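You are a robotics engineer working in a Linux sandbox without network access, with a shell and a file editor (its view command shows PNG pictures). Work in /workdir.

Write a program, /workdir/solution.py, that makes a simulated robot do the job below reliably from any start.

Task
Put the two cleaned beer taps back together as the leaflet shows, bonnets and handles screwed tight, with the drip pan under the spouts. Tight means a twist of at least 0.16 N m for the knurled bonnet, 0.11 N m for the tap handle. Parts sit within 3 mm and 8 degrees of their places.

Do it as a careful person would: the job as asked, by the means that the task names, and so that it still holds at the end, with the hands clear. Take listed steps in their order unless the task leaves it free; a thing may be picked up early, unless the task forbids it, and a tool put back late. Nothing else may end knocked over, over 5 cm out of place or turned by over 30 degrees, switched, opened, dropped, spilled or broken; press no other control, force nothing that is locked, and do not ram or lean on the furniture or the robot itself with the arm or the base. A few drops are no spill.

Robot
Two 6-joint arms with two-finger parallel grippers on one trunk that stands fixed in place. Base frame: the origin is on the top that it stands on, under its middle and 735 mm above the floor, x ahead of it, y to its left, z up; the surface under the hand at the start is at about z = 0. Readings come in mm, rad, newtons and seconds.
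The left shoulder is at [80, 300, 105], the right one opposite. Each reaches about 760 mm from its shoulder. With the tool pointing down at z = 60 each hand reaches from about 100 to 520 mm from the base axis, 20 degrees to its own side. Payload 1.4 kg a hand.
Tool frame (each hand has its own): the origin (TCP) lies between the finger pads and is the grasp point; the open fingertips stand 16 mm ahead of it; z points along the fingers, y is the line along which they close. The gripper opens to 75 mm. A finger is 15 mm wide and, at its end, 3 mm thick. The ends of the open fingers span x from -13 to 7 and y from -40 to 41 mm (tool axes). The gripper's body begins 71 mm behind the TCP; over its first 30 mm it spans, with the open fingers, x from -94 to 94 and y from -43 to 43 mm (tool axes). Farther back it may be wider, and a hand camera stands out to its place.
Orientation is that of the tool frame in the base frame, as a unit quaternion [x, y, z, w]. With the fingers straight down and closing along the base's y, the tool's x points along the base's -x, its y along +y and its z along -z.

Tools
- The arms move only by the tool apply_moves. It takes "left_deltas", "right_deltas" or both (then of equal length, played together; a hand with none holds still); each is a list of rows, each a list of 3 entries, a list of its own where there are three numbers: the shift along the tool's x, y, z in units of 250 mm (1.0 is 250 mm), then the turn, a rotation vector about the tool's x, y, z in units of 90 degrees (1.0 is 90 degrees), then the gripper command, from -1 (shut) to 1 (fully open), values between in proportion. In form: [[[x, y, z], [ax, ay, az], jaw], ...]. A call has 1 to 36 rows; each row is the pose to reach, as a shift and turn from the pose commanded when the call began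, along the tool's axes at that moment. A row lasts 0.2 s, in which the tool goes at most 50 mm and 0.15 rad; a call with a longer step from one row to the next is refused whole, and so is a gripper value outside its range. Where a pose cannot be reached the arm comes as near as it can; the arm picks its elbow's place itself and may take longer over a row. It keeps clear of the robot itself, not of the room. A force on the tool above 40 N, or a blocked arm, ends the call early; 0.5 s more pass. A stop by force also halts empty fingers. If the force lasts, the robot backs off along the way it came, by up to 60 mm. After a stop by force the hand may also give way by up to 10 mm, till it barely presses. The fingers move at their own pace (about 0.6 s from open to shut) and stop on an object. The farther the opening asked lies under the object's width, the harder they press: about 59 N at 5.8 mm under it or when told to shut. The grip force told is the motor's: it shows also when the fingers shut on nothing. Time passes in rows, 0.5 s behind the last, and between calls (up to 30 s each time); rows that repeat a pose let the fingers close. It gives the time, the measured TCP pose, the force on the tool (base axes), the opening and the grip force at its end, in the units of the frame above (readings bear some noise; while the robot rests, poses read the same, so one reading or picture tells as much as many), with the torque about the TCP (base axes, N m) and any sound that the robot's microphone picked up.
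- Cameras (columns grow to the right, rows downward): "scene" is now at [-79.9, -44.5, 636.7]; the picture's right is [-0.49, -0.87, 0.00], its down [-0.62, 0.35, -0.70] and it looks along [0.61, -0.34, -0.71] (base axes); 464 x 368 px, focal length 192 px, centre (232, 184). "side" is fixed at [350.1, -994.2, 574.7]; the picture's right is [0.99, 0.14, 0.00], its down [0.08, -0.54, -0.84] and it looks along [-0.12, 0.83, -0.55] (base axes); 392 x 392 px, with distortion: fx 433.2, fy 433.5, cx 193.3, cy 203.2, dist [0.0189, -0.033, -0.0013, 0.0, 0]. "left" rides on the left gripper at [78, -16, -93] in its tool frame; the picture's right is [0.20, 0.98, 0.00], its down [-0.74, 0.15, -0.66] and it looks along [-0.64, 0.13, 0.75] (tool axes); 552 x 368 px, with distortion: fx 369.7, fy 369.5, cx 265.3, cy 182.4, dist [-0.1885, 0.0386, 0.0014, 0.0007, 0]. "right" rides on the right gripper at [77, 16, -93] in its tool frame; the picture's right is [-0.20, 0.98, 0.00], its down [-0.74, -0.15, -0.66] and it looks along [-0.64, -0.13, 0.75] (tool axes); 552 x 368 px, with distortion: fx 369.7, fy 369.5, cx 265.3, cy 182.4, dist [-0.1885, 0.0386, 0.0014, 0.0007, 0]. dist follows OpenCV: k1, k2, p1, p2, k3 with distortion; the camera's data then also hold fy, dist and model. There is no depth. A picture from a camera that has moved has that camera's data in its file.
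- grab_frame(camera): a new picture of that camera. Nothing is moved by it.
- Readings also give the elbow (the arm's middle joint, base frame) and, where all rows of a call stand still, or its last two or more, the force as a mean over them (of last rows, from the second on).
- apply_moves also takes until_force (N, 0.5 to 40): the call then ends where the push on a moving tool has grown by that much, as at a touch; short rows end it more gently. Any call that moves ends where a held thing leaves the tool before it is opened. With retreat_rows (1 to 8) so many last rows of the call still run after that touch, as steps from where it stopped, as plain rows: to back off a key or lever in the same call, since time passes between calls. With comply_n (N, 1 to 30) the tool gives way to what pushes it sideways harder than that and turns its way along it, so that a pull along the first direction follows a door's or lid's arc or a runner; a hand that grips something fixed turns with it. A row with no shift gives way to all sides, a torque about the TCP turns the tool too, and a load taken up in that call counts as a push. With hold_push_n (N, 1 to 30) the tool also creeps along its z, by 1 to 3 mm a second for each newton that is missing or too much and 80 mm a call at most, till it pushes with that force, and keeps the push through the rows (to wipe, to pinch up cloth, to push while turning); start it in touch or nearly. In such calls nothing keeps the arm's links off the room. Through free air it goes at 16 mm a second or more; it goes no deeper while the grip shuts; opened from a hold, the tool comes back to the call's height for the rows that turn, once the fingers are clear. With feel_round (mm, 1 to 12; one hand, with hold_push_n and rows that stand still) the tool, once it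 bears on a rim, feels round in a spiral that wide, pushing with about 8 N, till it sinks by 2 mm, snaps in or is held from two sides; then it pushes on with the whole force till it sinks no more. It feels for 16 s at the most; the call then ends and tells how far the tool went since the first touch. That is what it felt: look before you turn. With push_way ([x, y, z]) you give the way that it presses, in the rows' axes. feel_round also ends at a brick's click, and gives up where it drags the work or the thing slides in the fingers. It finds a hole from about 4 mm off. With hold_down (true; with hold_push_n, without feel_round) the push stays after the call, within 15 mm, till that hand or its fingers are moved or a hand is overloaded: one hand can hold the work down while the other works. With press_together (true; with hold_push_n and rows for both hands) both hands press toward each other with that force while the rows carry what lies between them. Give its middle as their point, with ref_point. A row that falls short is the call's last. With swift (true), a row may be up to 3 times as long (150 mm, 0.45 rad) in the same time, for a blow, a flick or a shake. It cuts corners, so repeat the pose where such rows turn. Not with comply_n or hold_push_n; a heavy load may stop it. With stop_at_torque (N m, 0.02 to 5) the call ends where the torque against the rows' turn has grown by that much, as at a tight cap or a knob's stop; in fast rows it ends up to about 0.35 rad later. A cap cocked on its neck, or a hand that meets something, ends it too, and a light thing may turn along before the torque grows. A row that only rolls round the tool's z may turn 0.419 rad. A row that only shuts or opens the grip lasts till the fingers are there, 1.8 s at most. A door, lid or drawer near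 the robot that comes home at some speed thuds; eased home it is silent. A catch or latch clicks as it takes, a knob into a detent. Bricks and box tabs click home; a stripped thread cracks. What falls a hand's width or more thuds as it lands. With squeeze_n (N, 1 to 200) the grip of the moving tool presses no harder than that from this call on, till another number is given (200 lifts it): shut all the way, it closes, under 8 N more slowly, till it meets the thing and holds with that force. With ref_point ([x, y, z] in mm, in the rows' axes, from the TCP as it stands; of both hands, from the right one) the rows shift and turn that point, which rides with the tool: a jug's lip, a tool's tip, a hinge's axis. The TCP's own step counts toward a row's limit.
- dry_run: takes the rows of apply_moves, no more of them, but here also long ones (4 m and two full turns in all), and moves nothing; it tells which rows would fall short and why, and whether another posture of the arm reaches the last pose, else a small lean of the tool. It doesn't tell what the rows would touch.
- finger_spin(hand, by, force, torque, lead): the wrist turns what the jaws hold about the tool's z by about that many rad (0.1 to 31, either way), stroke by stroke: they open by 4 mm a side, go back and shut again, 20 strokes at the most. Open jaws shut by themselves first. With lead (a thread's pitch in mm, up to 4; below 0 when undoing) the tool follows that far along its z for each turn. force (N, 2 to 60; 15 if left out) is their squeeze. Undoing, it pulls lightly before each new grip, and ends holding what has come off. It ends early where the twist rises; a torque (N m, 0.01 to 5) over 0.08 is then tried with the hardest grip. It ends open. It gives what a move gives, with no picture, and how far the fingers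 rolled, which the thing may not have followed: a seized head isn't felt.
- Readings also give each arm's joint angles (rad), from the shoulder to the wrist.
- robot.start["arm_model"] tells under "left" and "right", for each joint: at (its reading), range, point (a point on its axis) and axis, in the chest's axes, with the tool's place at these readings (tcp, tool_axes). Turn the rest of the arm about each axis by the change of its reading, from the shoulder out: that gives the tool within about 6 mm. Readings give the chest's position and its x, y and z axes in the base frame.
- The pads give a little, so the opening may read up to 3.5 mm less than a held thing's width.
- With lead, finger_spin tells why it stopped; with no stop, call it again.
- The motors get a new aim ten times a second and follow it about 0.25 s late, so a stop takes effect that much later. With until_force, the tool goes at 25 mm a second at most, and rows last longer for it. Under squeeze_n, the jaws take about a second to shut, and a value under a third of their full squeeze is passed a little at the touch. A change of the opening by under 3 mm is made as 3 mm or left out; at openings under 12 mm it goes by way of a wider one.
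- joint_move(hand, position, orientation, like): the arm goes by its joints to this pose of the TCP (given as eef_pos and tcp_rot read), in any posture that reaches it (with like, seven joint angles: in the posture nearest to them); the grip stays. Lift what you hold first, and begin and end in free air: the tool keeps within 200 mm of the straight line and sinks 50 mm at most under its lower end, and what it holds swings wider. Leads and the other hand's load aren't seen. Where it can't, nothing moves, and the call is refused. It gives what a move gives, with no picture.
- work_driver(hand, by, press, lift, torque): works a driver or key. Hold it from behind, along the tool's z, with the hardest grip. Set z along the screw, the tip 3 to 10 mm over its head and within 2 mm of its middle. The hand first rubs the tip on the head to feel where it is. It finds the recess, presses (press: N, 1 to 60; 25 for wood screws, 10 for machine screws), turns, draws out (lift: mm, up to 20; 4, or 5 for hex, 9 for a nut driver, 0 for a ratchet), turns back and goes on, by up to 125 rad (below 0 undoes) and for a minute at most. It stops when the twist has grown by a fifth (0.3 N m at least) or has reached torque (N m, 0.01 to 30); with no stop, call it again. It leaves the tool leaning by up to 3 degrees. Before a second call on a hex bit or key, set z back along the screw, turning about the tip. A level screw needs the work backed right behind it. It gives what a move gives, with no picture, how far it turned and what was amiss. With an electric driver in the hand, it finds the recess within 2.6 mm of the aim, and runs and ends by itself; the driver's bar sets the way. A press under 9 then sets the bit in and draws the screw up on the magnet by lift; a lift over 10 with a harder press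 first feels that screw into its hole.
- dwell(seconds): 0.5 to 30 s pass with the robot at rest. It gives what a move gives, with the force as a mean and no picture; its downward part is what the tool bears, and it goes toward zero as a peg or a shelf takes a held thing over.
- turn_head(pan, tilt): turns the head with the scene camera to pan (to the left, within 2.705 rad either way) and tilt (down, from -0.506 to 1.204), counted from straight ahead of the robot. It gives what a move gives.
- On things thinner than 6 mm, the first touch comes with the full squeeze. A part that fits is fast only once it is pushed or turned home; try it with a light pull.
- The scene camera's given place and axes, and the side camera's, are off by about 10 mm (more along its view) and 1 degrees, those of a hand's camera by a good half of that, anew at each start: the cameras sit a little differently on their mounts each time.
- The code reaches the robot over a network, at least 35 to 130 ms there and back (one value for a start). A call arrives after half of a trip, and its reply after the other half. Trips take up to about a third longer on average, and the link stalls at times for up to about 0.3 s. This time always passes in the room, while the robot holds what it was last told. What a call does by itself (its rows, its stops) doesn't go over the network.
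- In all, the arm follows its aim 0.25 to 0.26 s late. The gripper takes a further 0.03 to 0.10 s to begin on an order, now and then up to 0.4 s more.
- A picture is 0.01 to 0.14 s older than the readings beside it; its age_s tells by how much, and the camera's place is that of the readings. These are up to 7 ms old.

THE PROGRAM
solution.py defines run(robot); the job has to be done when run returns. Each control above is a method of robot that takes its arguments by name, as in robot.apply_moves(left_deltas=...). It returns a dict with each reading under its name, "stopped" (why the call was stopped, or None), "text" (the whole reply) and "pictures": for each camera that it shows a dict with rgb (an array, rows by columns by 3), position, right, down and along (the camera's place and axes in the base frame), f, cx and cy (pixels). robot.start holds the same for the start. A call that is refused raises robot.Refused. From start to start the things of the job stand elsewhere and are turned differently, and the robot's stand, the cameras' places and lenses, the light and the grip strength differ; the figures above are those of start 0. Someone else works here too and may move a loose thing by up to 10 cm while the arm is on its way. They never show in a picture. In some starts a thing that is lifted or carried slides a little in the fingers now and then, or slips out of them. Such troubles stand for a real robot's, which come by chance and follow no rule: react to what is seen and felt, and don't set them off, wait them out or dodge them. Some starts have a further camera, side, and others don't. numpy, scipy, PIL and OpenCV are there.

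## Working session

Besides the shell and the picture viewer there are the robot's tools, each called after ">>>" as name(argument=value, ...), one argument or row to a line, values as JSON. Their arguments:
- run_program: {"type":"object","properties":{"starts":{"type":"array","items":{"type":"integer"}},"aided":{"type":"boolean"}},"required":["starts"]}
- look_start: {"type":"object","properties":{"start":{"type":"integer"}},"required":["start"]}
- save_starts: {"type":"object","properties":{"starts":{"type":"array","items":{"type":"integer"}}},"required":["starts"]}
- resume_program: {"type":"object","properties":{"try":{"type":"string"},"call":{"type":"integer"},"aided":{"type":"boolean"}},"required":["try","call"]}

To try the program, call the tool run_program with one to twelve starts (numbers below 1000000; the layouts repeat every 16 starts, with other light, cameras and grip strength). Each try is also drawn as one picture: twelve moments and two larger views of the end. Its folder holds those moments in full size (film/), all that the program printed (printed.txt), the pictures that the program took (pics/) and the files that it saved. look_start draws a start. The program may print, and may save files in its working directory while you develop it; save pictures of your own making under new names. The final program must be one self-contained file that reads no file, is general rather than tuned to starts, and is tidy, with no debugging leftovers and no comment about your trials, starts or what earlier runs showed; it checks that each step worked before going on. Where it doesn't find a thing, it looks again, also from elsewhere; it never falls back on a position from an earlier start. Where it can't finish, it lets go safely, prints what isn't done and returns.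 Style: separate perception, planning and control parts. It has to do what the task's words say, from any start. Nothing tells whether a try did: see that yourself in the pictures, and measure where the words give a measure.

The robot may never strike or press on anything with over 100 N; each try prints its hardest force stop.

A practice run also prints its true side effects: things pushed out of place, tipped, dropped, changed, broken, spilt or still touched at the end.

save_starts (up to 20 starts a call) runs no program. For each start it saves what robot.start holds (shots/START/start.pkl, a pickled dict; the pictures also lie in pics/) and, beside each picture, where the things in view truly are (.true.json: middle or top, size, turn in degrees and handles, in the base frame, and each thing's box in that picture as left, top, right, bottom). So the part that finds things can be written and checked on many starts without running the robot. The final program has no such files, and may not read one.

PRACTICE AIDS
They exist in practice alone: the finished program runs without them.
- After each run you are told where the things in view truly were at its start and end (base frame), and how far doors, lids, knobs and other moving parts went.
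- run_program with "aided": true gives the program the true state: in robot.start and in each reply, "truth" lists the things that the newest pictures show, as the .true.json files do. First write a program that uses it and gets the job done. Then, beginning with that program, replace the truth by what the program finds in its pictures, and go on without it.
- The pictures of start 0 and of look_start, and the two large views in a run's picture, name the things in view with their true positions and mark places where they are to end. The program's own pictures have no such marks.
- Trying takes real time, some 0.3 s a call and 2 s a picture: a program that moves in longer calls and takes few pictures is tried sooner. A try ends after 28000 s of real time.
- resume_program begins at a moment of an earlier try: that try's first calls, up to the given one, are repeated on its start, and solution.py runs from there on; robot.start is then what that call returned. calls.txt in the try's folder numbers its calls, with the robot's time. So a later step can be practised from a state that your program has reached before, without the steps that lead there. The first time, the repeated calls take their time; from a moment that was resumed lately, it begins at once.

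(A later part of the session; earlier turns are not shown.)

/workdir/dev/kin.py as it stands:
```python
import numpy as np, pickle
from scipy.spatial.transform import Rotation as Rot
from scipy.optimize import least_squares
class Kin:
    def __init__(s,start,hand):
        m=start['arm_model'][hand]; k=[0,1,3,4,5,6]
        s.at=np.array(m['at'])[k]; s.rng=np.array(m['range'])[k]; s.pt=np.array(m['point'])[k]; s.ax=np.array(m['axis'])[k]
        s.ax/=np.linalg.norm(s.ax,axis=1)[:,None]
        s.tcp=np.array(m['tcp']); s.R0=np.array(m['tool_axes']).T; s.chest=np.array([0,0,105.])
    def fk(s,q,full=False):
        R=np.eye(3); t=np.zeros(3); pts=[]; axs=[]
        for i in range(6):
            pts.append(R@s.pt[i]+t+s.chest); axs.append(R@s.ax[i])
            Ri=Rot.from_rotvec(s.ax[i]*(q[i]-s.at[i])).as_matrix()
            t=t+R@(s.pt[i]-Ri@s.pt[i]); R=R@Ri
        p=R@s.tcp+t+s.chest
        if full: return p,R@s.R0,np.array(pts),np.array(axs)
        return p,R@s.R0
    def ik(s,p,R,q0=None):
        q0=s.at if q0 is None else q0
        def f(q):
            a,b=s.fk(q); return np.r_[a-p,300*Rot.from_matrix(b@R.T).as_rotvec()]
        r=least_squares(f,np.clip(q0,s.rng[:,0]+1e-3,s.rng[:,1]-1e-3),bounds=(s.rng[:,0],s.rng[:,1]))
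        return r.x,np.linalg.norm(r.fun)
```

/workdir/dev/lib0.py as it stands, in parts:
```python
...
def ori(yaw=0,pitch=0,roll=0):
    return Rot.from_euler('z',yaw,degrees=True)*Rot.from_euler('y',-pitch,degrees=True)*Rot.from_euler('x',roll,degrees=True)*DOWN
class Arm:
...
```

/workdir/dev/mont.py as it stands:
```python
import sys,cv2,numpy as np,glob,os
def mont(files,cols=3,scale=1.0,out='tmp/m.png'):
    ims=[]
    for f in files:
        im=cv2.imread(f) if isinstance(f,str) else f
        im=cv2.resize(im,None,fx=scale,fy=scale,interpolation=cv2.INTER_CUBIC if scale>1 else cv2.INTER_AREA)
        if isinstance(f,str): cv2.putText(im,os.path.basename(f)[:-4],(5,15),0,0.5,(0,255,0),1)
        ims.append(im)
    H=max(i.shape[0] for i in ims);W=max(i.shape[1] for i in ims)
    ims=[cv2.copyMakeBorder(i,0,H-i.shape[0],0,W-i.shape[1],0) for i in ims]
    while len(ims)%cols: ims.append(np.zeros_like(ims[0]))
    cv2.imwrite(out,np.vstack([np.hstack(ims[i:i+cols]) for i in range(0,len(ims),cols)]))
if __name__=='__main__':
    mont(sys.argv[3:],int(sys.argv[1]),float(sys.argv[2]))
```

View /workdir/tmp/m.png

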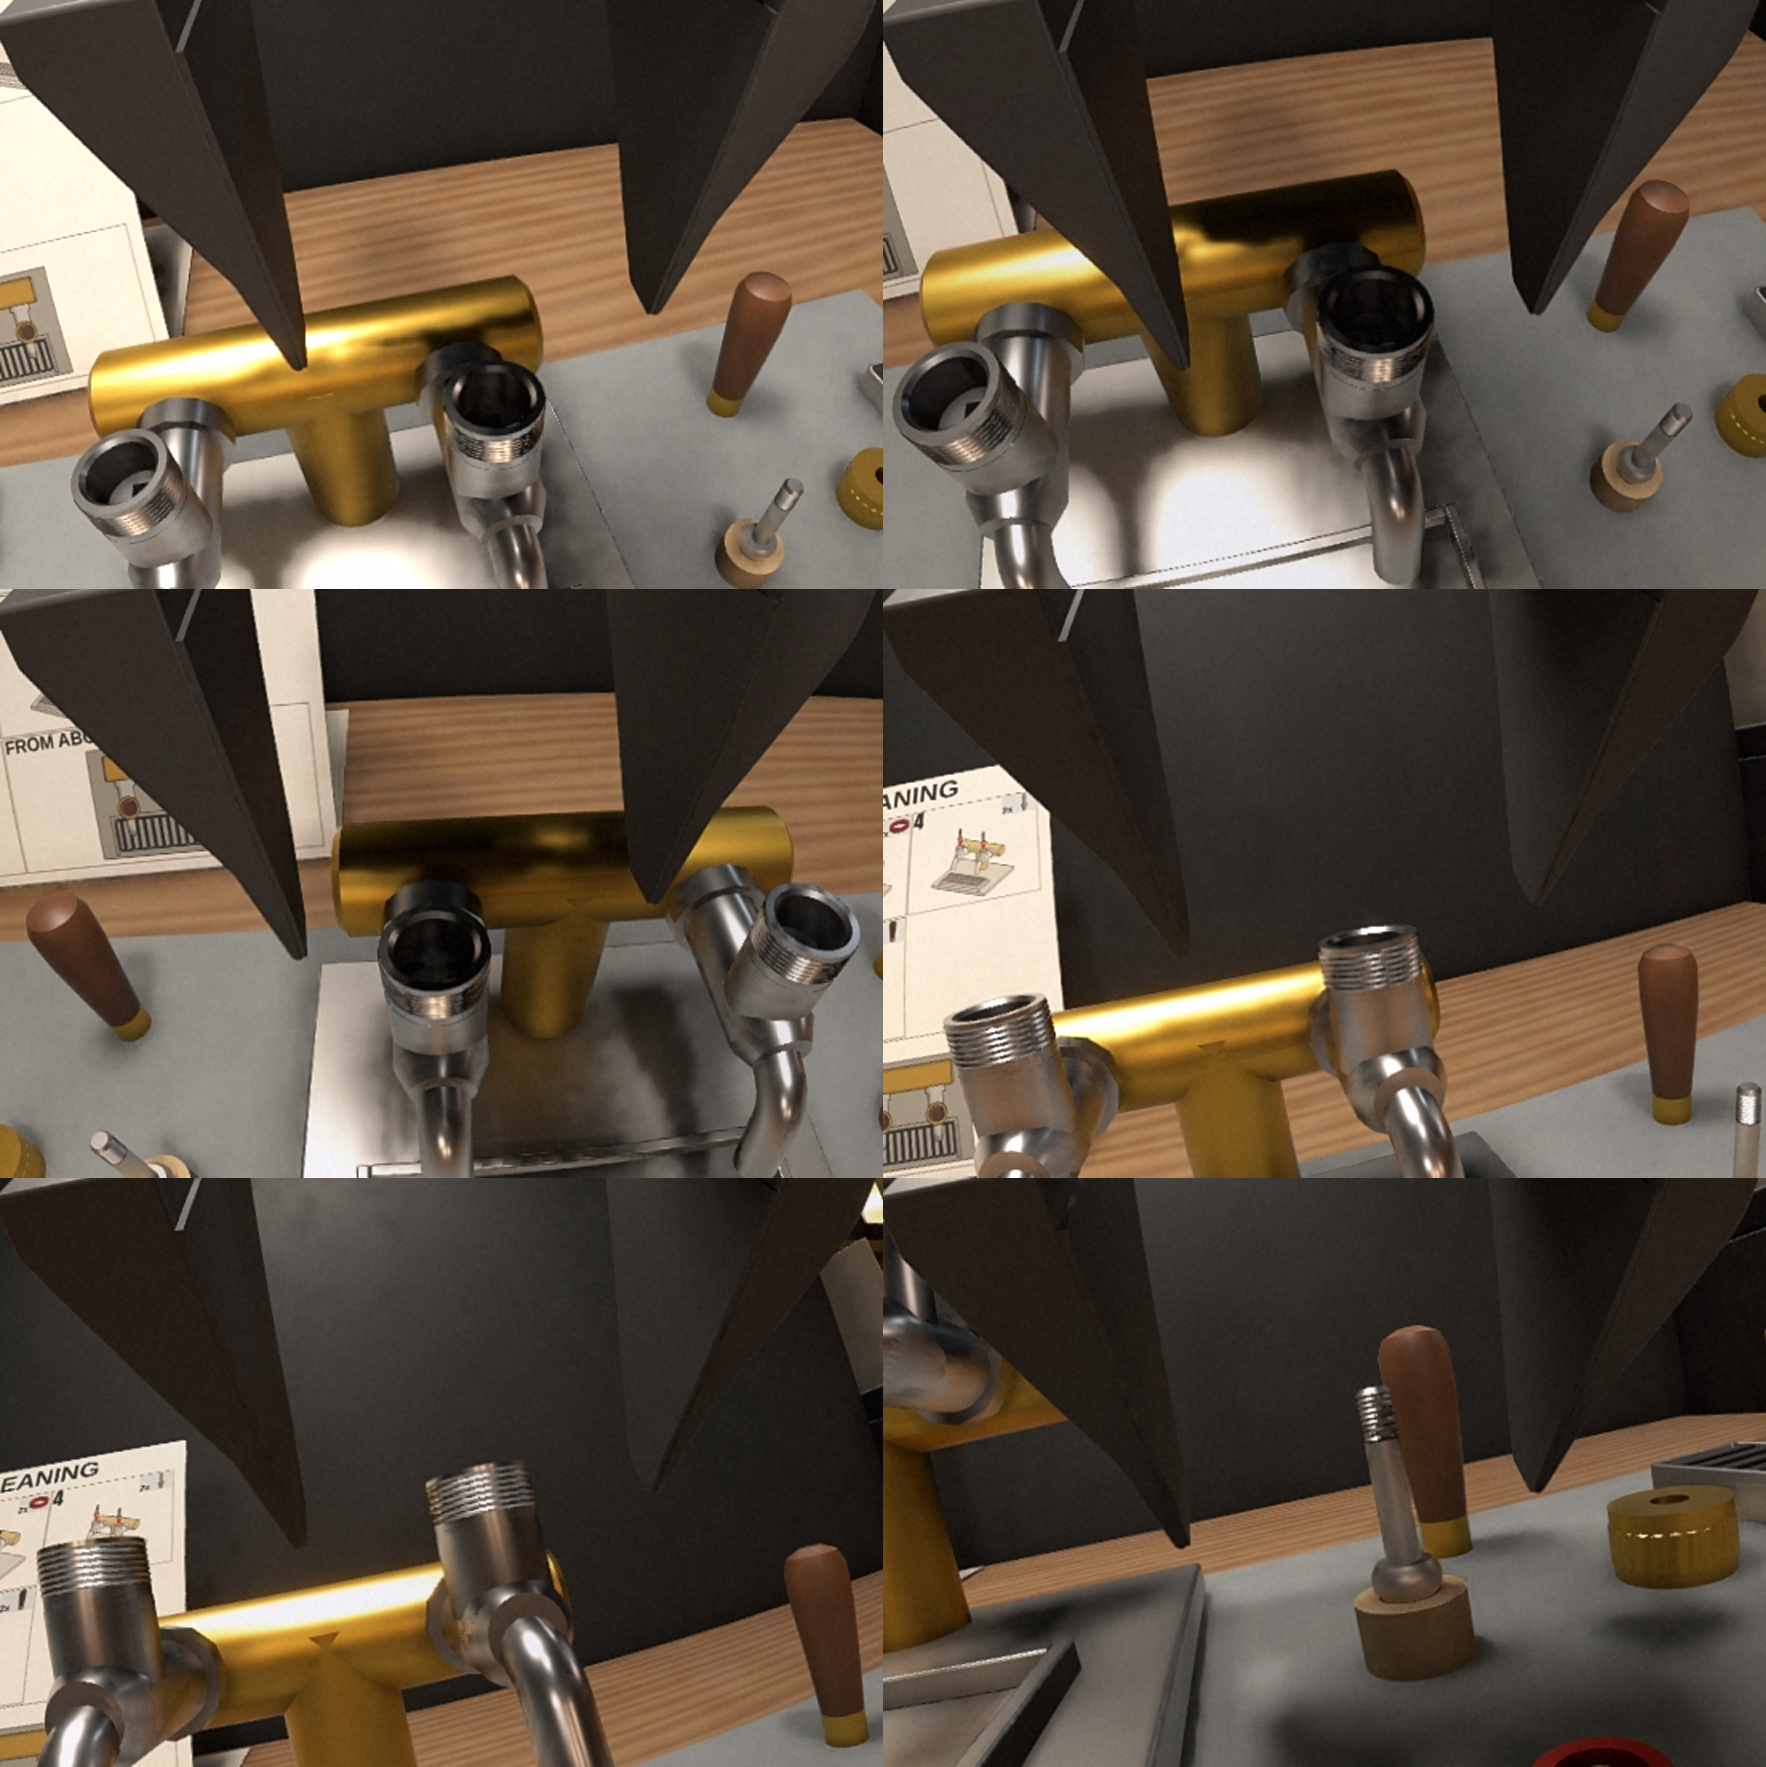

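```bash
cd /workdir
cat > dev/rec.py <<'EOF'
class Rec:
    """dev only: records every call and reply"""
    def __init__(s,robot):
        s._r=robot; s.start=robot.start; s.Refused=robot.Refused; s.log=[('start',{},robot.start)]; s.note={}
    def __getattr__(s,n):
        f=getattr(s._r,n)
        def g(**kw):
            r=f(**kw); s.log.append((n,dict(kw,note=dict(s.note)),r)); return r
        return g
    def dump(s):
        import pickle; pickle.dump(s.log,open('log.pkl','wb'))
EOF
cat dev/lib0.py dev/kin.py dev/rec.py > solution.py; cat >> solution.py <<'EOF'
def run(robot):
    robot=Rec(robot); t0=time.time()
    try: main(robot)
    finally: robot.dump(); print('real',time.time()-t0)
def main(robot):
    A=Arm(robot,'right'); K=Kin(robot.start,'right')
    rng=np.random.default_rng(0)
    def go(p,o,pic=True,**kw):
        q,e=K.ik(np.array(p,float),o.as_matrix())
        if e>0.5: print('skip',p,e); return
        robot.note=dict(p=np.array(p,float),R=o.as_matrix())
        A.go(p,o,step=30,hold=1,**kw)
        if 'reach' in A.last['text'] or A.last['stopped']: print(p,A.last['text'][-600:])
        if pic: robot.grab_frame(camera=A.h)
        return q
    def rad(p,pit,dy=0,roll=0): return ori(np.degrees(np.arctan2(p[1]+300,p[0]-60))+dy,pit,roll)
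    go([200,-500,160],ori(-30,10))
    for p,pit,dy in (([280,-480,160],3,0),([340,-500,150],8,0),([300,-420,160],0,0),([360,-420,170],10,10),([380,-400,200],15,30),([330,-330,170],2,0),([400,-300,185],8,0),([420,-290,185],12,0),([400,-260,185],10,0),([400,-220,185],10,0),([370,-260,220],20,0),([370,-260,220],25,-35),([370,-260,220],25,35),([370,-305,180],20,0),([370,-305,180],30,0),([370,-220,180],20,0),([370,-220,180],30,0),([330,-260,180],5,0),([380,-260,180],10,-80),([380,-260,180],10,80),([340,-150,180],10,0),([340,-80,180],15,0),([280,-60,150],5,0),([360,-40,150],15,0),([360,-100,120],15,0),([280,-100,80],10,0),([280,-35,70],15,0),([260,-150,120],10,-20),([250,-260,120],10,0),([260,-260,80],25,0),([250,-260,130],45,0),([260,-380,120],10,20),([280,-420,70],15,0),([280,-485,70],15,0),([280,-485,110],15,0),([360,-500,110],15,0),([350,-570,110],10,40),([350,-480,150],15,0),([300,-400,200],20,0)):
        go(p,rad(p,pit,dy))
    # look down into the necks
    for p,o in (([385,-250,200],ori(0,15,-25)*Rot.from_euler('z',90,degrees=True)),([385,-250,200],ori(0,15,0))):
        go(p,o)
    q=go([370,-262,215],ori(5,22),0)
    dq=np.zeros(6); sg=np.ones(6)
    for i in range(90):
        sg*=np.where(rng.random(6)<0.15,-1,1); sg=np.where(np.abs(dq)>[.025,.025,.025,.04,.04,.04],-np.sign(dq),sg)
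        dq+=sg*rng.random(6)*0.009
        p,R=K.fk(q+dq); go(p,Rot.from_matrix(R),i%5==0)
EOF
```

```text
(no output)
```

>>> run_program(
  starts=[1,2,4],
  aided=true,
)

```text
start 1: the program ran to its end; ended at 155 s after 189 calls; force stops 0; side effects: tap stand is still touched; picture: runs/005_start1/film.png
truly, at the start (base frame, mm): tap seal middle [280.0, -100.0, 19.0], turned -90.0 degrees; tap lever middle [355.0, -100.0, 42.0], turned -90.0 degrees; bearing ring middle [280.0, -35.0, 20.0], turned -90.0 degrees; tap seal middle [280.0, -420.0, 19.0], turned -90.0 degrees; tap lever middle [355.0, -420.0, 42.0], turned 0.0 degrees; bearing ring middle [280.0, -485.0, 20.0], turned -90.0 degrees; drip pan middle [350.0, -570.0, 18.0], turned 0.0 degrees; knurled bonnet middle [360.0, -20.0, 19.0], turned -90.0 degrees; tap handle middle [440.0, -60.0, 53.0], turned -90.0 degrees; knurled bonnet middle [360.0, -500.0, 19.0], turned -90.0 degrees; tap handle middle [440.0, -460.0, 53.0], turned -90.0 degrees; wash basket middle [355.0, 302.0, 50.0], turned 0.0 degrees; tap leaflet middle [648.0, 58.0, 133.0], turned -88.0 degrees; tap board middle [350.0, -260.0, 13.0], turned -90.0 degrees; tap stand middle [380.0, -260.0, 77.0], turned -90.0 degrees; small wooden bin middle [425.0, -790.0, 38.0], turned -90.0 degrees
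truly, at the end (base frame, mm): tap seal middle [280.0, -100.0, 19.0], turned -90.0 degrees; tap lever middle [355.0, -100.0, 42.0], turned -90.0 degrees; bearing ring middle [280.0, -35.0, 20.0], turned -90.0 degrees; tap seal middle [280.0, -420.0, 19.0], turned -90.0 degrees; tap lever middle [355.0, -420.0, 42.0], turned 0.0 degrees; bearing ring middle [280.0, -485.0, 20.0], turned -90.0 degrees; drip pan middle [350.0, -570.0, 18.0], turned 0.0 degrees; knurled bonnet middle [360.0, -20.0, 19.0], turned -90.0 degrees; tap handle middle [440.0, -60.0, 53.0], turned -90.0 degrees; knurled bonnet middle [360.0, -500.0, 19.0], turned -90.0 degrees; tap handle middle [440.0, -460.0, 53.0], turned -90.0 degrees; tap stand middle [380.0, -260.0, 77.0], turned -90.0 degrees; wash basket middle [355.0, 302.0, 50.0], turned 0.0 degrees; tap board middle [350.0, -260.0, 13.0], turned -90.0 degrees; tap leaflet middle [648.0, 58.0, 133.0], turned -88.0 degrees
skip [380, -260, 180] 1.3060255794465654
skip [380, -260, 180] 1.3287552225724744
[250, -260, 130] 107.1]
right_tcp_rot: [-0.092, 0.951, 0.026, 0.293]
right_ft_force: [1.5, 3.4, 4.0]
right_torque: [-0.02, 0.13, -0.1]
right_opening: 75.0
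right_finger_force: 0.0
right_joint angles: [0.202, -0.696, 0.0, 2.416, 0.824, 1.581, 0.007]
right_elbow: [-86.0, -330.0, 308.1]
right hand out of reach, approached as far as the arm can: row 2 (row 2: the arm would meet the robot's body; short by 10.0 mm and 0.07 rad)
right joints allow a turn about the tool's z of: [2.269, 0.0]
chest position: [-0.1, 0.1, 104.9]
chest axes: [[1.0, 0.0, 0.0], [0.0, 1.0, 0.0], [0.0, 0.0, 1.0]]
head pan, tilt: [-0.503, 0.897]
real 148.1644730567932

start 2: the program ran to its end; ended at 164 s after 189 calls; force stops 0; side effects: none; picture: runs/005_start2/film.png
truly, at the start (base frame, mm): tap lever middle [355.0, -100.0, 42.0], turned -90.0 degrees; bearing ring middle [280.0, -35.0, 20.0], turned -90.0 degrees; tap seal middle [280.0, -420.0, 19.0], turned -90.0 degrees; tap lever middle [355.0, -420.0, 42.0], turned 0.0 degrees; bearing ring middle [280.0, -485.0, 20.0], turned -90.0 degrees; drip pan middle [350.0, -570.0, 18.0], turned 0.0 degrees; knurled bonnet middle [360.0, -20.0, 19.0], turned -90.0 degrees; tap handle middle [440.0, -60.0, 53.0], turned -90.0 degrees; knurled bonnet middle [360.0, -500.0, 19.0], turned -90.0 degrees; tap handle middle [440.0, -460.0, 53.0], turned -90.0 degrees; wash basket middle [355.0, 302.0, 50.0], turned 0.0 degrees; tap board middle [350.0, -260.0, 13.0], turned -90.0 degrees; tap stand middle [380.0, -260.0, 77.0], turned -90.0 degrees; tap leaflet middle [656.0, 5.0, 133.0], turned -90.0 degrees; small wooden bin middle [425.0, -790.0, 38.0], turned -90.0 degrees
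truly, at the end (base frame, mm): tap lever middle [355.0, -100.0, 42.0], turned -90.0 degrees; bearing ring middle [280.0, -35.0, 20.0], turned -90.0 degrees; tap lever middle [355.0, -420.0, 42.0], turned 0.0 degrees; drip pan middle [350.0, -570.0, 18.0], turned 0.0 degrees; knurled bonnet middle [360.0, -20.0, 19.0], turned -90.0 degrees; tap handle middle [440.0, -60.0, 53.0], turned -90.0 degrees; knurled bonnet middle [360.0, -500.0, 19.0], turned -90.0 degrees; tap handle middle [440.0, -460.0, 53.0], turned -90.0 degrees; wash basket middle [355.0, 302.0, 50.0], turned 0.0 degrees; tap stand middle [380.0, -260.0, 77.0], turned -90.0 degrees; tap board middle [350.0, -260.0, 13.0], turned -90.0 degrees; tap leaflet middle [656.0, 5.0, 133.0], turned -90.0 degrees
skip [380, -260, 180] 1.392977403491504
skip [380, -260, 180] 1.3754820862536898
[250, -260, 130] 13.6]
right_tcp_rot: [-0.091, 0.946, 0.031, 0.31]
right_ft_force: [1.4, -0.2, 4.8]
right_torque: [-0.02, 0.08, -0.02]
right_opening: 74.9
right_finger_force: 0.0
right_joint angles: [0.195, -0.733, 0.0, 2.416, 0.826, 1.571, 0.005]
right_elbow: [-94.1, -329.9, 301.0]
right hand out of reach, approached as far as the arm can: row 2 (row 2: the arm would meet the robot's body; short by 5.0 mm and 0.035 rad)
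right joints allow a turn about the tool's z of: [2.269, 0.0]
chest position: [-0.1, 0.0, 105.1]
chest axes: [[1.0, 0.0, 0.0], [0.0, 1.0, 0.0], [0.0, 0.0, 1.0]]
head pan, tilt: [-0.653, 0.782]
real 132.6164677143097

start 4: the program ran to its end; ended at 155 s after 189 calls; force stops 0; side effects: none; picture: runs/005_start4/film.png
truly, at the start (base frame, mm): tap seal middle [280.0, -100.0, 19.0], turned -90.0 degrees; tap lever middle [355.0, -100.0, 42.0], turned -90.0 degrees; bearing ring middle [280.0, -35.0, 20.0], turned -90.0 degrees; tap seal middle [280.0, -420.0, 19.0], turned -90.0 degrees; tap lever middle [355.0, -420.0, 42.0], turned 0.0 degrees; bearing ring middle [280.0, -485.0, 20.0], turned -90.0 degrees; drip pan middle [350.0, -570.0, 18.0], turned 0.0 degrees; knurled bonnet middle [360.0, -20.0, 19.0], turned -90.0 degrees; tap handle middle [440.0, -60.0, 53.0], turned -90.0 degrees; knurled bonnet middle [360.0, -500.0, 19.0], turned -90.0 degrees; tap handle middle [440.0, -460.0, 53.0], turned -90.0 degrees; wash basket middle [355.0, 302.0, 50.0], turned 0.0 degrees; tap leaflet middle [629.0, 45.0, 133.0], turned -92.0 degrees; tap board middle [350.0, -260.0, 13.0], turned -90.0 degrees; small wooden bin middle [425.0, -790.0, 38.0], turned -90.0 degrees; tap stand middle [380.0, -260.0, 77.0], turned -90.0 degrees
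truly, at the end (base frame, mm): tap seal middle [280.0, -100.0, 19.0], turned -90.0 degrees; tap lever middle [355.0, -100.0, 42.0], turned -90.0 degrees; bearing ring middle [280.0, -35.0, 20.0], turned -90.0 degrees; tap seal middle [280.0, -420.0, 19.0], turned -90.0 degrees; tap lever middle [355.0, -420.0, 42.0], turned 0.0 degrees; bearing ring middle [280.0, -485.0, 20.0], turned -90.0 degrees; drip pan middle [350.0, -570.0, 18.0], turned 0.0 degrees; knurled bonnet middle [360.0, -20.0, 19.0], turned -90.0 degrees; tap handle middle [440.0, -60.0, 53.0], turned -90.0 degrees; knurled bonnet middle [360.0, -500.0, 19.0], turned -90.0 degrees; tap handle middle [440.0, -460.0, 53.0], turned -90.0 degrees; tap stand middle [380.0, -260.0, 77.0], turned -90.0 degrees; wash basket middle [355.0, 302.0, 50.0], turned 0.0 degrees; tap board middle [350.0, -260.0, 13.0], turned -90.0 degrees; tap leaflet middle [629.0, 45.0, 133.0], turned -92.0 degrees
skip [380, -260, 180] 1.3415467718405027
skip [380, -260, 180] 1.3489196069743115
[250, -260, 130] 11.2]
right_tcp_rot: [-0.092, 0.948, 0.028, 0.304]
right_ft_force: [0.7, 2.1, 3.1]
right_torque: [-0.02, 0.09, -0.11]
right_opening: 75.0
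right_finger_force: 0.0
right_joint angles: [0.197, -0.719, 0.0, 2.417, 0.824, 1.576, 0.002]
right_elbow: [-91.1, -330.0, 304.0]
right hand out of reach, approached as far as the arm can: row 2 (row 2: the arm would meet the robot's body; short by 8.0 mm and 0.052 rad)
right joints allow a turn about the tool's z of: [2.269, 0.0]
chest position: [0.1, -0.1, 104.9]
chest axes: [[1.0, 0.0, 0.0], [0.0, 1.0, 0.0], [0.0, 0.0, 1.0]]
head pan, tilt: [-0.675, 0.922]
real 127.61809754371643
```

```bash
ls /workdir/runs /workdir/runs/005*
```

```text
/workdir/runs:
002_start1
003_start0
004_start1
005_start1
005_start2
005_start4

/workdir/runs/005_start1:
calls.txt
film
film.png
log.pkl
pics
printed.txt
solution.py

/workdir/runs/005_start2:
calls.txt
film
film.png
log.pkl
pics
printed.txt
solution.py

/workdir/runs/005_start4:
calls.txt
film
film.png
log.pkl
pics
printed.txt
solution.py
```

```bash
cd /workdir
cat > dev/an1.py <<'EOF'
import sys; sys.path.insert(0,'dev')
from kin import *
np.set_printoptions(precision=4,suppress=True,linewidth=200)
for s in (2,4):
    log=pickle.load(open(f'runs/005_start{s}/log.pkl','rb'))
    K=Kin(log[0][2],'right')
    M=[(kw,r) for n,kw,r in log if n=='apply_moves']
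    Q=np.array([r['right_joint angles'] for kw,r in M])[:,[0,1,3,4,5,6]]
    e=np.array([np.r_[K.fk(q)[0]-r['right_eef_pos'],(Rot.from_matrix(K.fk(q)[1])*Rot.from_quat(r['right_tcp_rot']).inv()).as_rotvec()] for q,(kw,r) in zip(Q,M)])
    print('fk err mean',e.mean(0),'std',e.std(0))
    QC=np.array([K.ik(kw['note']['p'],kw['note']['R'],q)[0] for q,(kw,r) in zip(Q,M)])
    TAU=[]
    for q,(kw,r) in zip(Q,M):
        p,R,pts,ax=K.fk(q,True); J=np.vstack([np.cross(ax,(p-pts)/1000).T,ax.T])
        TAU.append(J.T@np.r_[r['right_ft_force'],r['right_torque']])
    TAU=np.array(TAU)
    D=QC-Q
    if s==2:
      for i in list(range(0,14))+list(range(50,85)): print(i,(QC[i]-QC[i-1])*1e3//1,(Q[i]-Q[i-1])*1e3//1,D[i]*1e3//1,TAU[i].round(2))
    for j in range(6):
        for sl in (slice(0,30),slice(45,None)):
            A=np.c_[D[sl,j],np.ones(len(D[sl]))]; c=np.linalg.lstsq(A,TAU[sl,j],rcond=None)[0]; print(j,c,(A@c-TAU[sl,j]).std().round(3),np.percentile(TAU[sl,j],[3,97]),end=' | ')
        print()
EOF
python3 dev/an1.py
```

```text
fk err mean [ 0.103  -0.0181 -0.0219  0.0001 -0.0001 -0.0001] std [0.203  0.2374 0.2678 0.001  0.0012 0.0013]
0 [-1044.  -141.   297.    32.   -59.  -454.] [-1059.  -256.   323.    18.   -71.  -476.] [  7. -24.   7. -20.  -9.  23.] [-0.19 -0.07 -0.77 -0.53  0.27 -0.19]
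1 [ 250.  267. -271.  110.   69.  407.] [ 255.  225. -237.   72.   50.  408.] [  3.  18. -27.  18.  10.  23.] [ 0.05  0.86  2.71  1.69 -0.07 -0.09]
2 [  65.  152. -160.  -80.    0.   -1.] [  58.  154. -164.  -48.    6.   14.] [  9.  16. -22. -14.   4.   9.] [-0.55  0.92  2.54  1.88  0.29 -0.16]
3 [ 156. -167.  183.  121.   -1.    0.] [ 161. -133.  155.   93.    0.   -2.] [  4. -17.   7.  14.   4.  10.] [-0.12 -0.4  -1.89 -1.44  0.04 -0.1 ]
4 [  90.   58. -128. -104.  -29. -165.] [  93.   31. -107.  -71.  -14. -135.] [  1.  11. -15. -19. -12. -20.] [-0.16  0.98  2.84  2.05  0.06  0.13]
5 [  69.    6. -131.   68. -102. -345.] [  66.    6. -127.   35.  -99. -342.] [  5.  12. -18.  14. -14. -23.] [-0.11  1.42  3.07  1.99  0.07  0.23]
6 [193. -79. 227.  44. 129. 509.] [192. -41. 186.  52. 108. 463.] [  6. -27.  23.   6.   8.  23.] [-0.18 -0.36 -2.31 -1.91  0.09 -0.14]
7 [ 110.  196. -321.   18.    0.   -1.] [ 112.  150. -268.    6.    0.   18.] [  5.  20. -30.  17.   8.   5.] [-0.04  1.44  3.03  1.98  0.02 -0.04]
8 [ 27.  14. -21. -64.   0.  -1.] [ 29.  18. -31. -29.   2.   0.] [  3.  15. -19. -17.   6.   5.] [-0.29  1.29  3.1   2.4   0.12 -0.07]
9 [ 89. -42.  56.  20.  -1.   0.] [88. -4. 18.  0.  0. -2.] [  5. -22.  18.   3.   6.   7.] [ 0.04 -0.66 -2.24 -1.93 -0.06 -0.06]
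10 [113.  31. -43.  11.  -1.  -1.] [113.   0. -11.   4.   0.   0.] [  6.   9. -14.   9.   6.   7.] [-0.06  1.24  2.8   1.99  0.02 -0.09]
11 [-103. -286.  217. -107.    0.    0.] [ -98. -265.  193.  -80.    0.   -2.] [  1. -11.  10. -18.   6.   9.] [ 0.29 -0.91 -2.05 -1.2  -0.18  0.01]
12 [ 60. -38.  47. -12. 266. 624.] [ 52. -28.  42. -33. 256. 609.] [  9. -21.  16.   3.  16.  24.] [-0.05 -0.9  -2.46 -1.71  0.1   0.08]
13 [ -122.    -1.     0.    -1.  -533. -1249.] [ -108.   -31.    32.   -13.  -502. -1202.] [ -5.  10. -16.  15. -14. -23.] [ 0.76  1.28  3.08  1.95 -0.22  0.33]
50 [-7.  4.  8. -1. -8.  0.] [-3.  0. 12.  0.  0. -3.] [  -8. -170.   43.  -30.  -17.  -12.] [ 0.15 -0.34 -1.01 -0.7  -0.04  0.05]
51 [-8.  2.  1.  2. -6.  4.] [-8.  0.  0.  0. -2.  1.] [  -9. -168.   44.  -27.  -22.   -9.] [ 0.16 -0.91 -2.12 -1.39  0.01  0.02]
52 [-9.  3.  4.  5. -8.  1.] [-7.  0.  2.  0. -5.  0.] [ -11. -165.   47.  -22.  -25.   -8.] [ 0.41 -0.61 -1.54 -1.08 -0.15  0.07]
53 [-1.  3. -1.  5. -3.  6.] [ 0.  0.  4.  0. -3.  0.] [ -11. -162.   42.  -16.  -26.   -1.] [ 0.47 -0.93 -2.   -1.26 -0.15  0.02]
54 [-5. -9. -7. -3. -3.  7.] [-8.  0. -3.  2. -7.  0.] [  -9. -171.   37.  -21.  -21.    6.] [ 0.45 -0.14 -0.88 -0.83 -0.11 -0.05]
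55 [-8. -8. -7. -9. -9.  6.] [-3.  0.  0. -3. -2.  8.] [ -15. -178.   31.  -27.  -29.    5.] [-0.01  0.67  0.12 -0.4   0.11 -0.05]
56 [ 3. -9.  5. -6. -2.  4.] [ 0. -6.  0.  0.  0.  6.] [ -11. -181.   36.  -32.  -30.    3.] [ 0.26  0.04 -1.15 -1.1  -0.03 -0.04]
57 [8. 5. 2. 1. 6. 1.] [ 2.  0.  0.  0. -3.  4.] [  -4. -176.   39.  -31.  -22.    1.] [-0.06  0.05 -0.96 -0.92  0.09 -0.1 ]
58 [1. 3. 0. 6. 0. 3.] [0. 0. 0. 0. 0. 0.] [  -3. -172.   40.  -24.  -22.    4.] [-0.03 -0.07 -1.06 -0.96  0.12 -0.07]
59 [ 0.  0.  7.  5.  4. -2.] [2. 2. 0. 2. 0. 0.] [  -4. -174.   47.  -20.  -17.    3.] [ 0.03  0.49  0.04 -0.36  0.05 -0.09]
60 [ 0.  5.  1.  7.  4. -9.] [0. 0. 2. 0. 2. 0.] [  -3. -168.   47.  -13.  -15.   -6.] [ 0.08 -0.78 -1.63 -1.05 -0.02  0.  ]
61 [ 5.  8.  0.  7.  3. -3.] [ 3.  0.  0.  2.  1. -3.] [   0. -160.   48.   -8.  -12.   -7.] [-0.13 -0.81 -1.62 -1.07  0.04  0.  ]
62 [6. 7. 7. 2. 7. 2.] [2. 0. 8. 1. 0. 0.] [   4. -153.   47.   -6.   -5.   -5.] [-0.31 -0.74 -1.29 -0.77  0.15 -0.01]
63 [ 6.  7. -2. -7.  7. -9.] [4. 0. 0. 0. 2. 0.] [   6. -145.   46.  -12.    0.  -14.] [-0.47 -0.8  -0.65 -0.08  0.15  0.  ]
64 [ 8.  4. -8. -7.  2. -7.] [ 9.  3.  0.  0.  4. -7.] [   5. -144.   38.  -18.   -2.  -14.] [-0.14 -0.2   0.59  0.73 -0.01  0.03]
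65 [ 3. -6. -2.  8.  6. -8.] [  0.  -3.   0.   0.   0. -11.] [   9. -147.   37.  -10.    4.  -11.] [-0.28 -0.2   0.22  0.3   0.08  0.05]
66 [ 4. -8.  8.  3.  1. -4.] [9. 0. 0. 4. 7. 0.] [   5. -155.   46.  -11.   -1.  -15.] [-0.19 -0.43 -0.5  -0.25  0.02  0.04]
67 [ 1. -8.  5. -5.  8. -1.] [ 0.  0.  2.  0.  6. -2.] [   5. -163.   49.  -15.    1.  -13.] [-0.19 -0.6  -1.14 -0.7   0.03  0.06]
68 [ 8. -2. -5. -1.  1. -8.] [  4.   0.   0.   0.   0. -10.] [  10. -164.   44.  -15.    2.  -12.] [ 0.09 -0.63 -1.11 -0.67 -0.11  0.08]
69 [-7. -6. -6. -1. -3. -6.] [ 0.  0. -3.  0.  0. -5.] [   3. -170.   41.  -16.    0.  -13.] [-0.21 -0.1  -0.98 -0.95  0.01  0.08]
70 [-2. -3. -7. -9. -4. -3.] [ 0.  0.  0.  0.  0. -2.] [   2. -173.   34.  -24.   -4.  -13.] [-0.17  0.11 -0.37 -0.47  0.01  0.03]
71 [-6. -2. -9. -1.  4.  3.] [-5.  0.  0.  0.  0.  0.] [   1. -175.   26.  -25.    0.   -9.] [-0.04  1.08  1.23  0.38 -0.1   0.08]
72 [-5. -4. -1. -2. -9.  1.] [-1.  0.  0.  0.  0.  0.] [  -3. -178.   25.  -27.   -8.   -8.] [ 0.09  0.84  0.7   0.03 -0.12  0.07]
73 [-8. -7. -7. -9. -8.  1.] [-7. -7.  0.  0. -1.  0.] [  -4. -178.   19.  -35.  -15.   -6.] [ 0.29  0.88  0.63  0.01 -0.13  0.09]
74 [-1.  0. -3. -9. -3.  7.] [ 0.  0. -3. -3.  0.  2.] [  -5. -178.   19.  -42.  -17.   -1.] [ 0.03  1.35  1.54  0.54 -0.01 -0.01]
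75 [-9.  7. -8.  7. -6.  3.] [-9.  2.  0. -3. -5.  0.] [  -6. -173.   12.  -32.  -19.    3.] [ 0.31  1.02  1.07  0.34 -0.12  0.  ]
76 [-7.  6. -1.  5. -4.  5.] [-3.  0.  0.  0. -3.  0.] [ -10. -166.   11.  -26.  -21.    8.] [ 0.17  1.21  1.68  0.77 -0.01 -0.05]
77 [-3.  6. -7.  1. -9.  6.] [ -3.   0. -12.   0.  -8.   3.] [ -10. -160.   16.  -25.  -22.   11.] [ 0.16  1.24  2.13  1.17 -0.02 -0.04]
78 [-7.  7. -7.  3. -6.  5.] [-4.  0. -1.  0. -3. 11.] [ -13. -152.   11.  -21.  -25.    5.] [ 0.4   1.47  2.43  1.28 -0.15  0.  ]
79 [-2.  5.  7.  5. -2. -2.] [-4.  0.  0.  0. -3.  2.] [ -11. -146.   18.  -16.  -24.    1.] [ 0.44  0.55  1.91  1.46 -0.14 -0.01]
80 [-1.  6.  7. -4. -3. -3.] [ 0.  1.  0.  0. -3. -2.] [ -12. -141.   25.  -19.  -25.    0.] [ 0.28  0.47  1.55  1.18 -0.1  -0.  ]
81 [-6.  3.  5. -6. -4. -3.] [-6.  0.  0.  0. -2.  0.] [ -12. -138.   31.  -25.  -27.   -3.] [ 0.3   0.25  1.18  1.   -0.1   0.02]
82 [ 3.  7.  0. -8. -9. -3.] [  0.  15.   0.   0. -11.   0.] [  -8. -145.   32.  -33.  -25.   -5.] [ 0.06  0.58  1.74  1.29  0.   -0.03]
83 [-6.  4.  7. -6. -3. -9.] [-5.  0.  0.  0. -4.  0.] [  -9. -141.   39.  -39.  -24.  -14.] [ 0.12 -0.65  0.1   0.68 -0.02  0.07]
84 [ 1. -1.  3.  6. -6. -3.] [ 0.  2.  0. -2. -5.  0.] [  -8. -143.   43.  -31.  -25.  -17.] [ 0.2  -0.55 -0.08  0.37 -0.13  0.13]
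0 [-44.9953   0.1406] 0.207 [-0.5369  0.483 ] | 0 [-26.4954  -0.0047] 0.209 [-0.43    0.5215] | 
1 [14.0764  0.2569] 0.785 [-0.9752  1.4219] | 1 [-6.4318 -1.0021] 0.71 [-0.9425  1.2838] | 
2 [-114.5992    0.3573] 0.933 [-2.5865  3.1052] | 2 [-103.6031    3.5593] 0.737 [-2.1838  2.4893] | 
3 [18.7339  0.3021] 1.674 [-1.9466  2.4165] | 3 [10.3333  0.0891] 0.937 [-1.6192  1.4474] | 
4 [ 1.0421 -0.0026] 0.165 [-0.273   0.2875] | 4 [-1.3407 -0.0417] 0.122 [-0.2392  0.2011] | 
5 [-6.4246  0.0222] 0.081 [-0.1615  0.2457] | 5 [-4.9893 -0.0075] 0.038 [-0.093   0.1149] | 
fk err mean [-0.0297  0.0221  0.0262 -0.0002  0.0001  0.0001] std [0.2278 0.2253 0.2697 0.001  0.0014 0.0011]
0 [-39.0501   0.0738] 0.219 [-0.5003  0.5112] | 0 [-39.6561  -0.1559] 0.201 [-0.6645  0.5264] | 
1 [11.0825  0.2445] 0.774 [-0.9268  1.4287] | 1 [-8.9121 -1.6364] 0.654 [-0.8446  1.2252] | 
2 [-103.9123    0.0189] 1.197 [-2.6869  3.1396] | 2 [-101.1619    4.0665] 0.836 [-1.9862  2.3322] | 
3 [15.7123  0.2221] 1.653 [-2.0733  2.2571] | 3 [-7.9863 -0.2636] 0.885 [-1.451   1.6345] | 
4 [ 5.1349 -0.0257] 0.174 [-0.2858  0.3068] | 4 [-1.9345 -0.0404] 0.166 [-0.3276  0.3632] | 
5 [-7.7725  0.032 ] 0.077 [-0.1598  0.2406] | 5 [-5.392  -0.0241] 0.049 [-0.1043  0.1259] | 
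```

```bash
cd /workdir; cat > dev/view.py <<'EOF'
import sys,pickle,cv2,numpy as np
sys.path.insert(0,'dev')
from mont import mont
def frames(run,cam='right'):
    log=pickle.load(open(f'runs/{run}/log.pkl','rb')); out=[]; last=log[0][2]
    for i,(n,kw,r) in enumerate(log):
        if 'right_eef_pos' in r: last=r
        if cam in r.get('pictures',{}): out.append(dict(i=i,pic=r['pictures'][cam],read=last,truth=r.get('truth'),note=kw.get('note')))
    return out
def bgr(f,flip=True):
    im=f['pic']['rgb'][:,:,::-1]
    return (im[::-1,::-1] if flip else im).copy()
if __name__=='__main__':
    F=frames(sys.argv[1]); idx=eval(sys.argv[4]); ims=[]
    for k in idx:
        im=bgr(F[k]); cv2.putText(im,f"{k}/{F[k]['i']}",(5,30),0,1,(0,255,0),2); ims.append(im)
    mont(ims,int(sys.argv[2]),float(sys.argv[3]))
EOF
python3 dev/view.py 005_start4 6 0.56 "range(0,42)"
```

```text
(no output)
```

View /workdir/tmp/m.png

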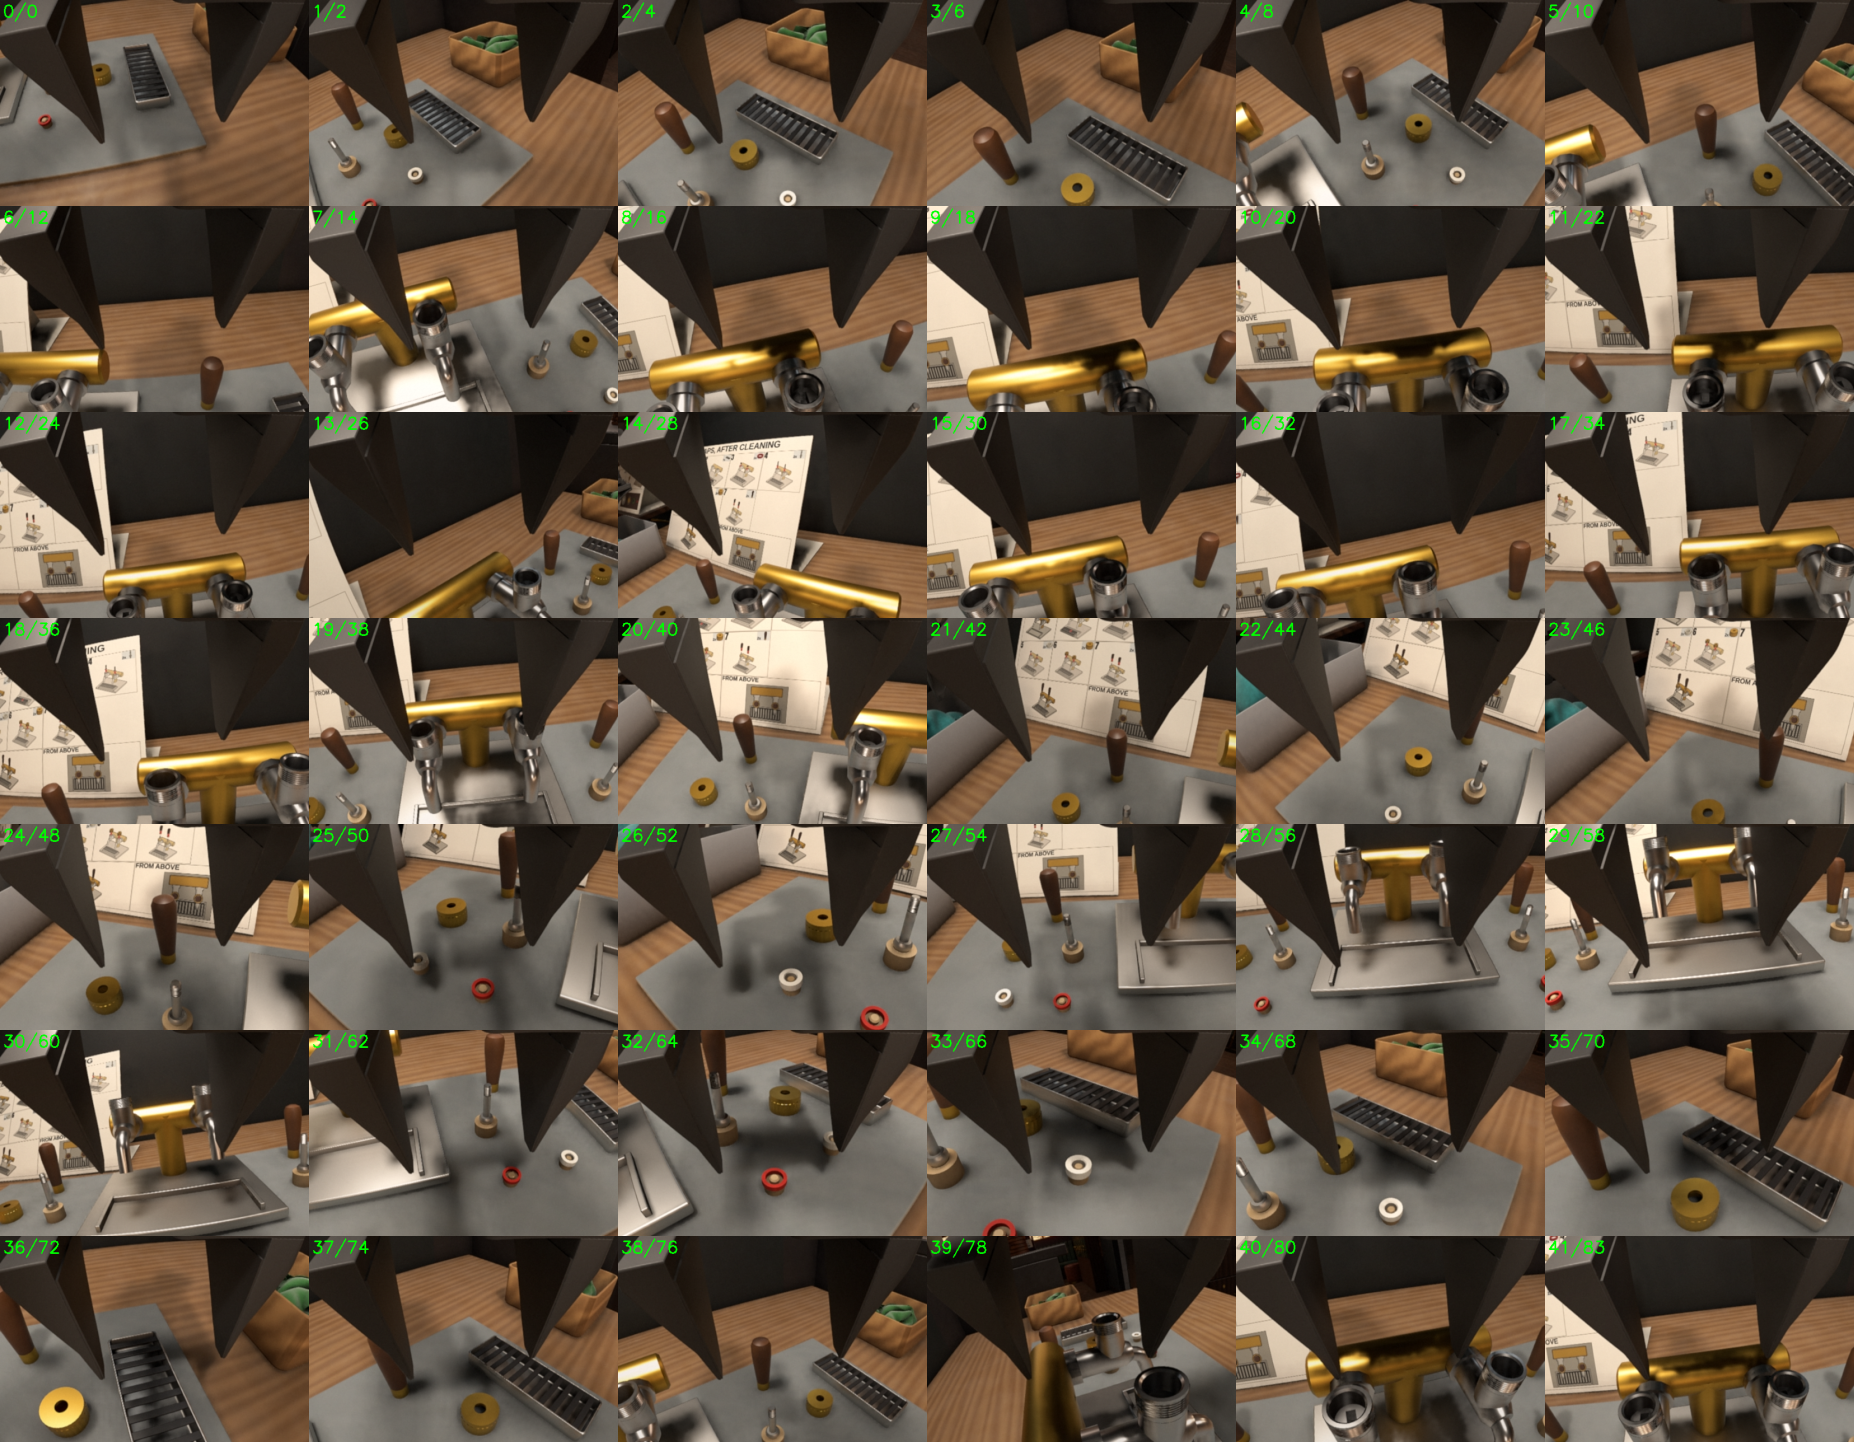

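```bash
cd /workdir; python3 - <<'EOF'
import sys; sys.path.insert(0,'dev')
from view import *
def crop(run,k,x,y,w=110,g=1.0):
    im=bgr(frames(run)[k]); c=im[max(0,y-w//2):y+w//2,max(0,x-w//2):x+w//2]
    c=(255*(c/255.)**g).astype(np.uint8)
    return cv2.resize(c,(550,550),interpolation=cv2.INTER_CUBIC)
mont([crop('005_start4',40,210,305,g=.6),crop('005_start2',40,210,305,126,g=.6),crop('005_start4',9,430,320,96,g=.5),crop('005_start4',32,278,268,70),crop('005_start4',33,272,243,70),crop('005_start4',35,268,305,120)],3,1)
EOF
```

```text
(no output)
```

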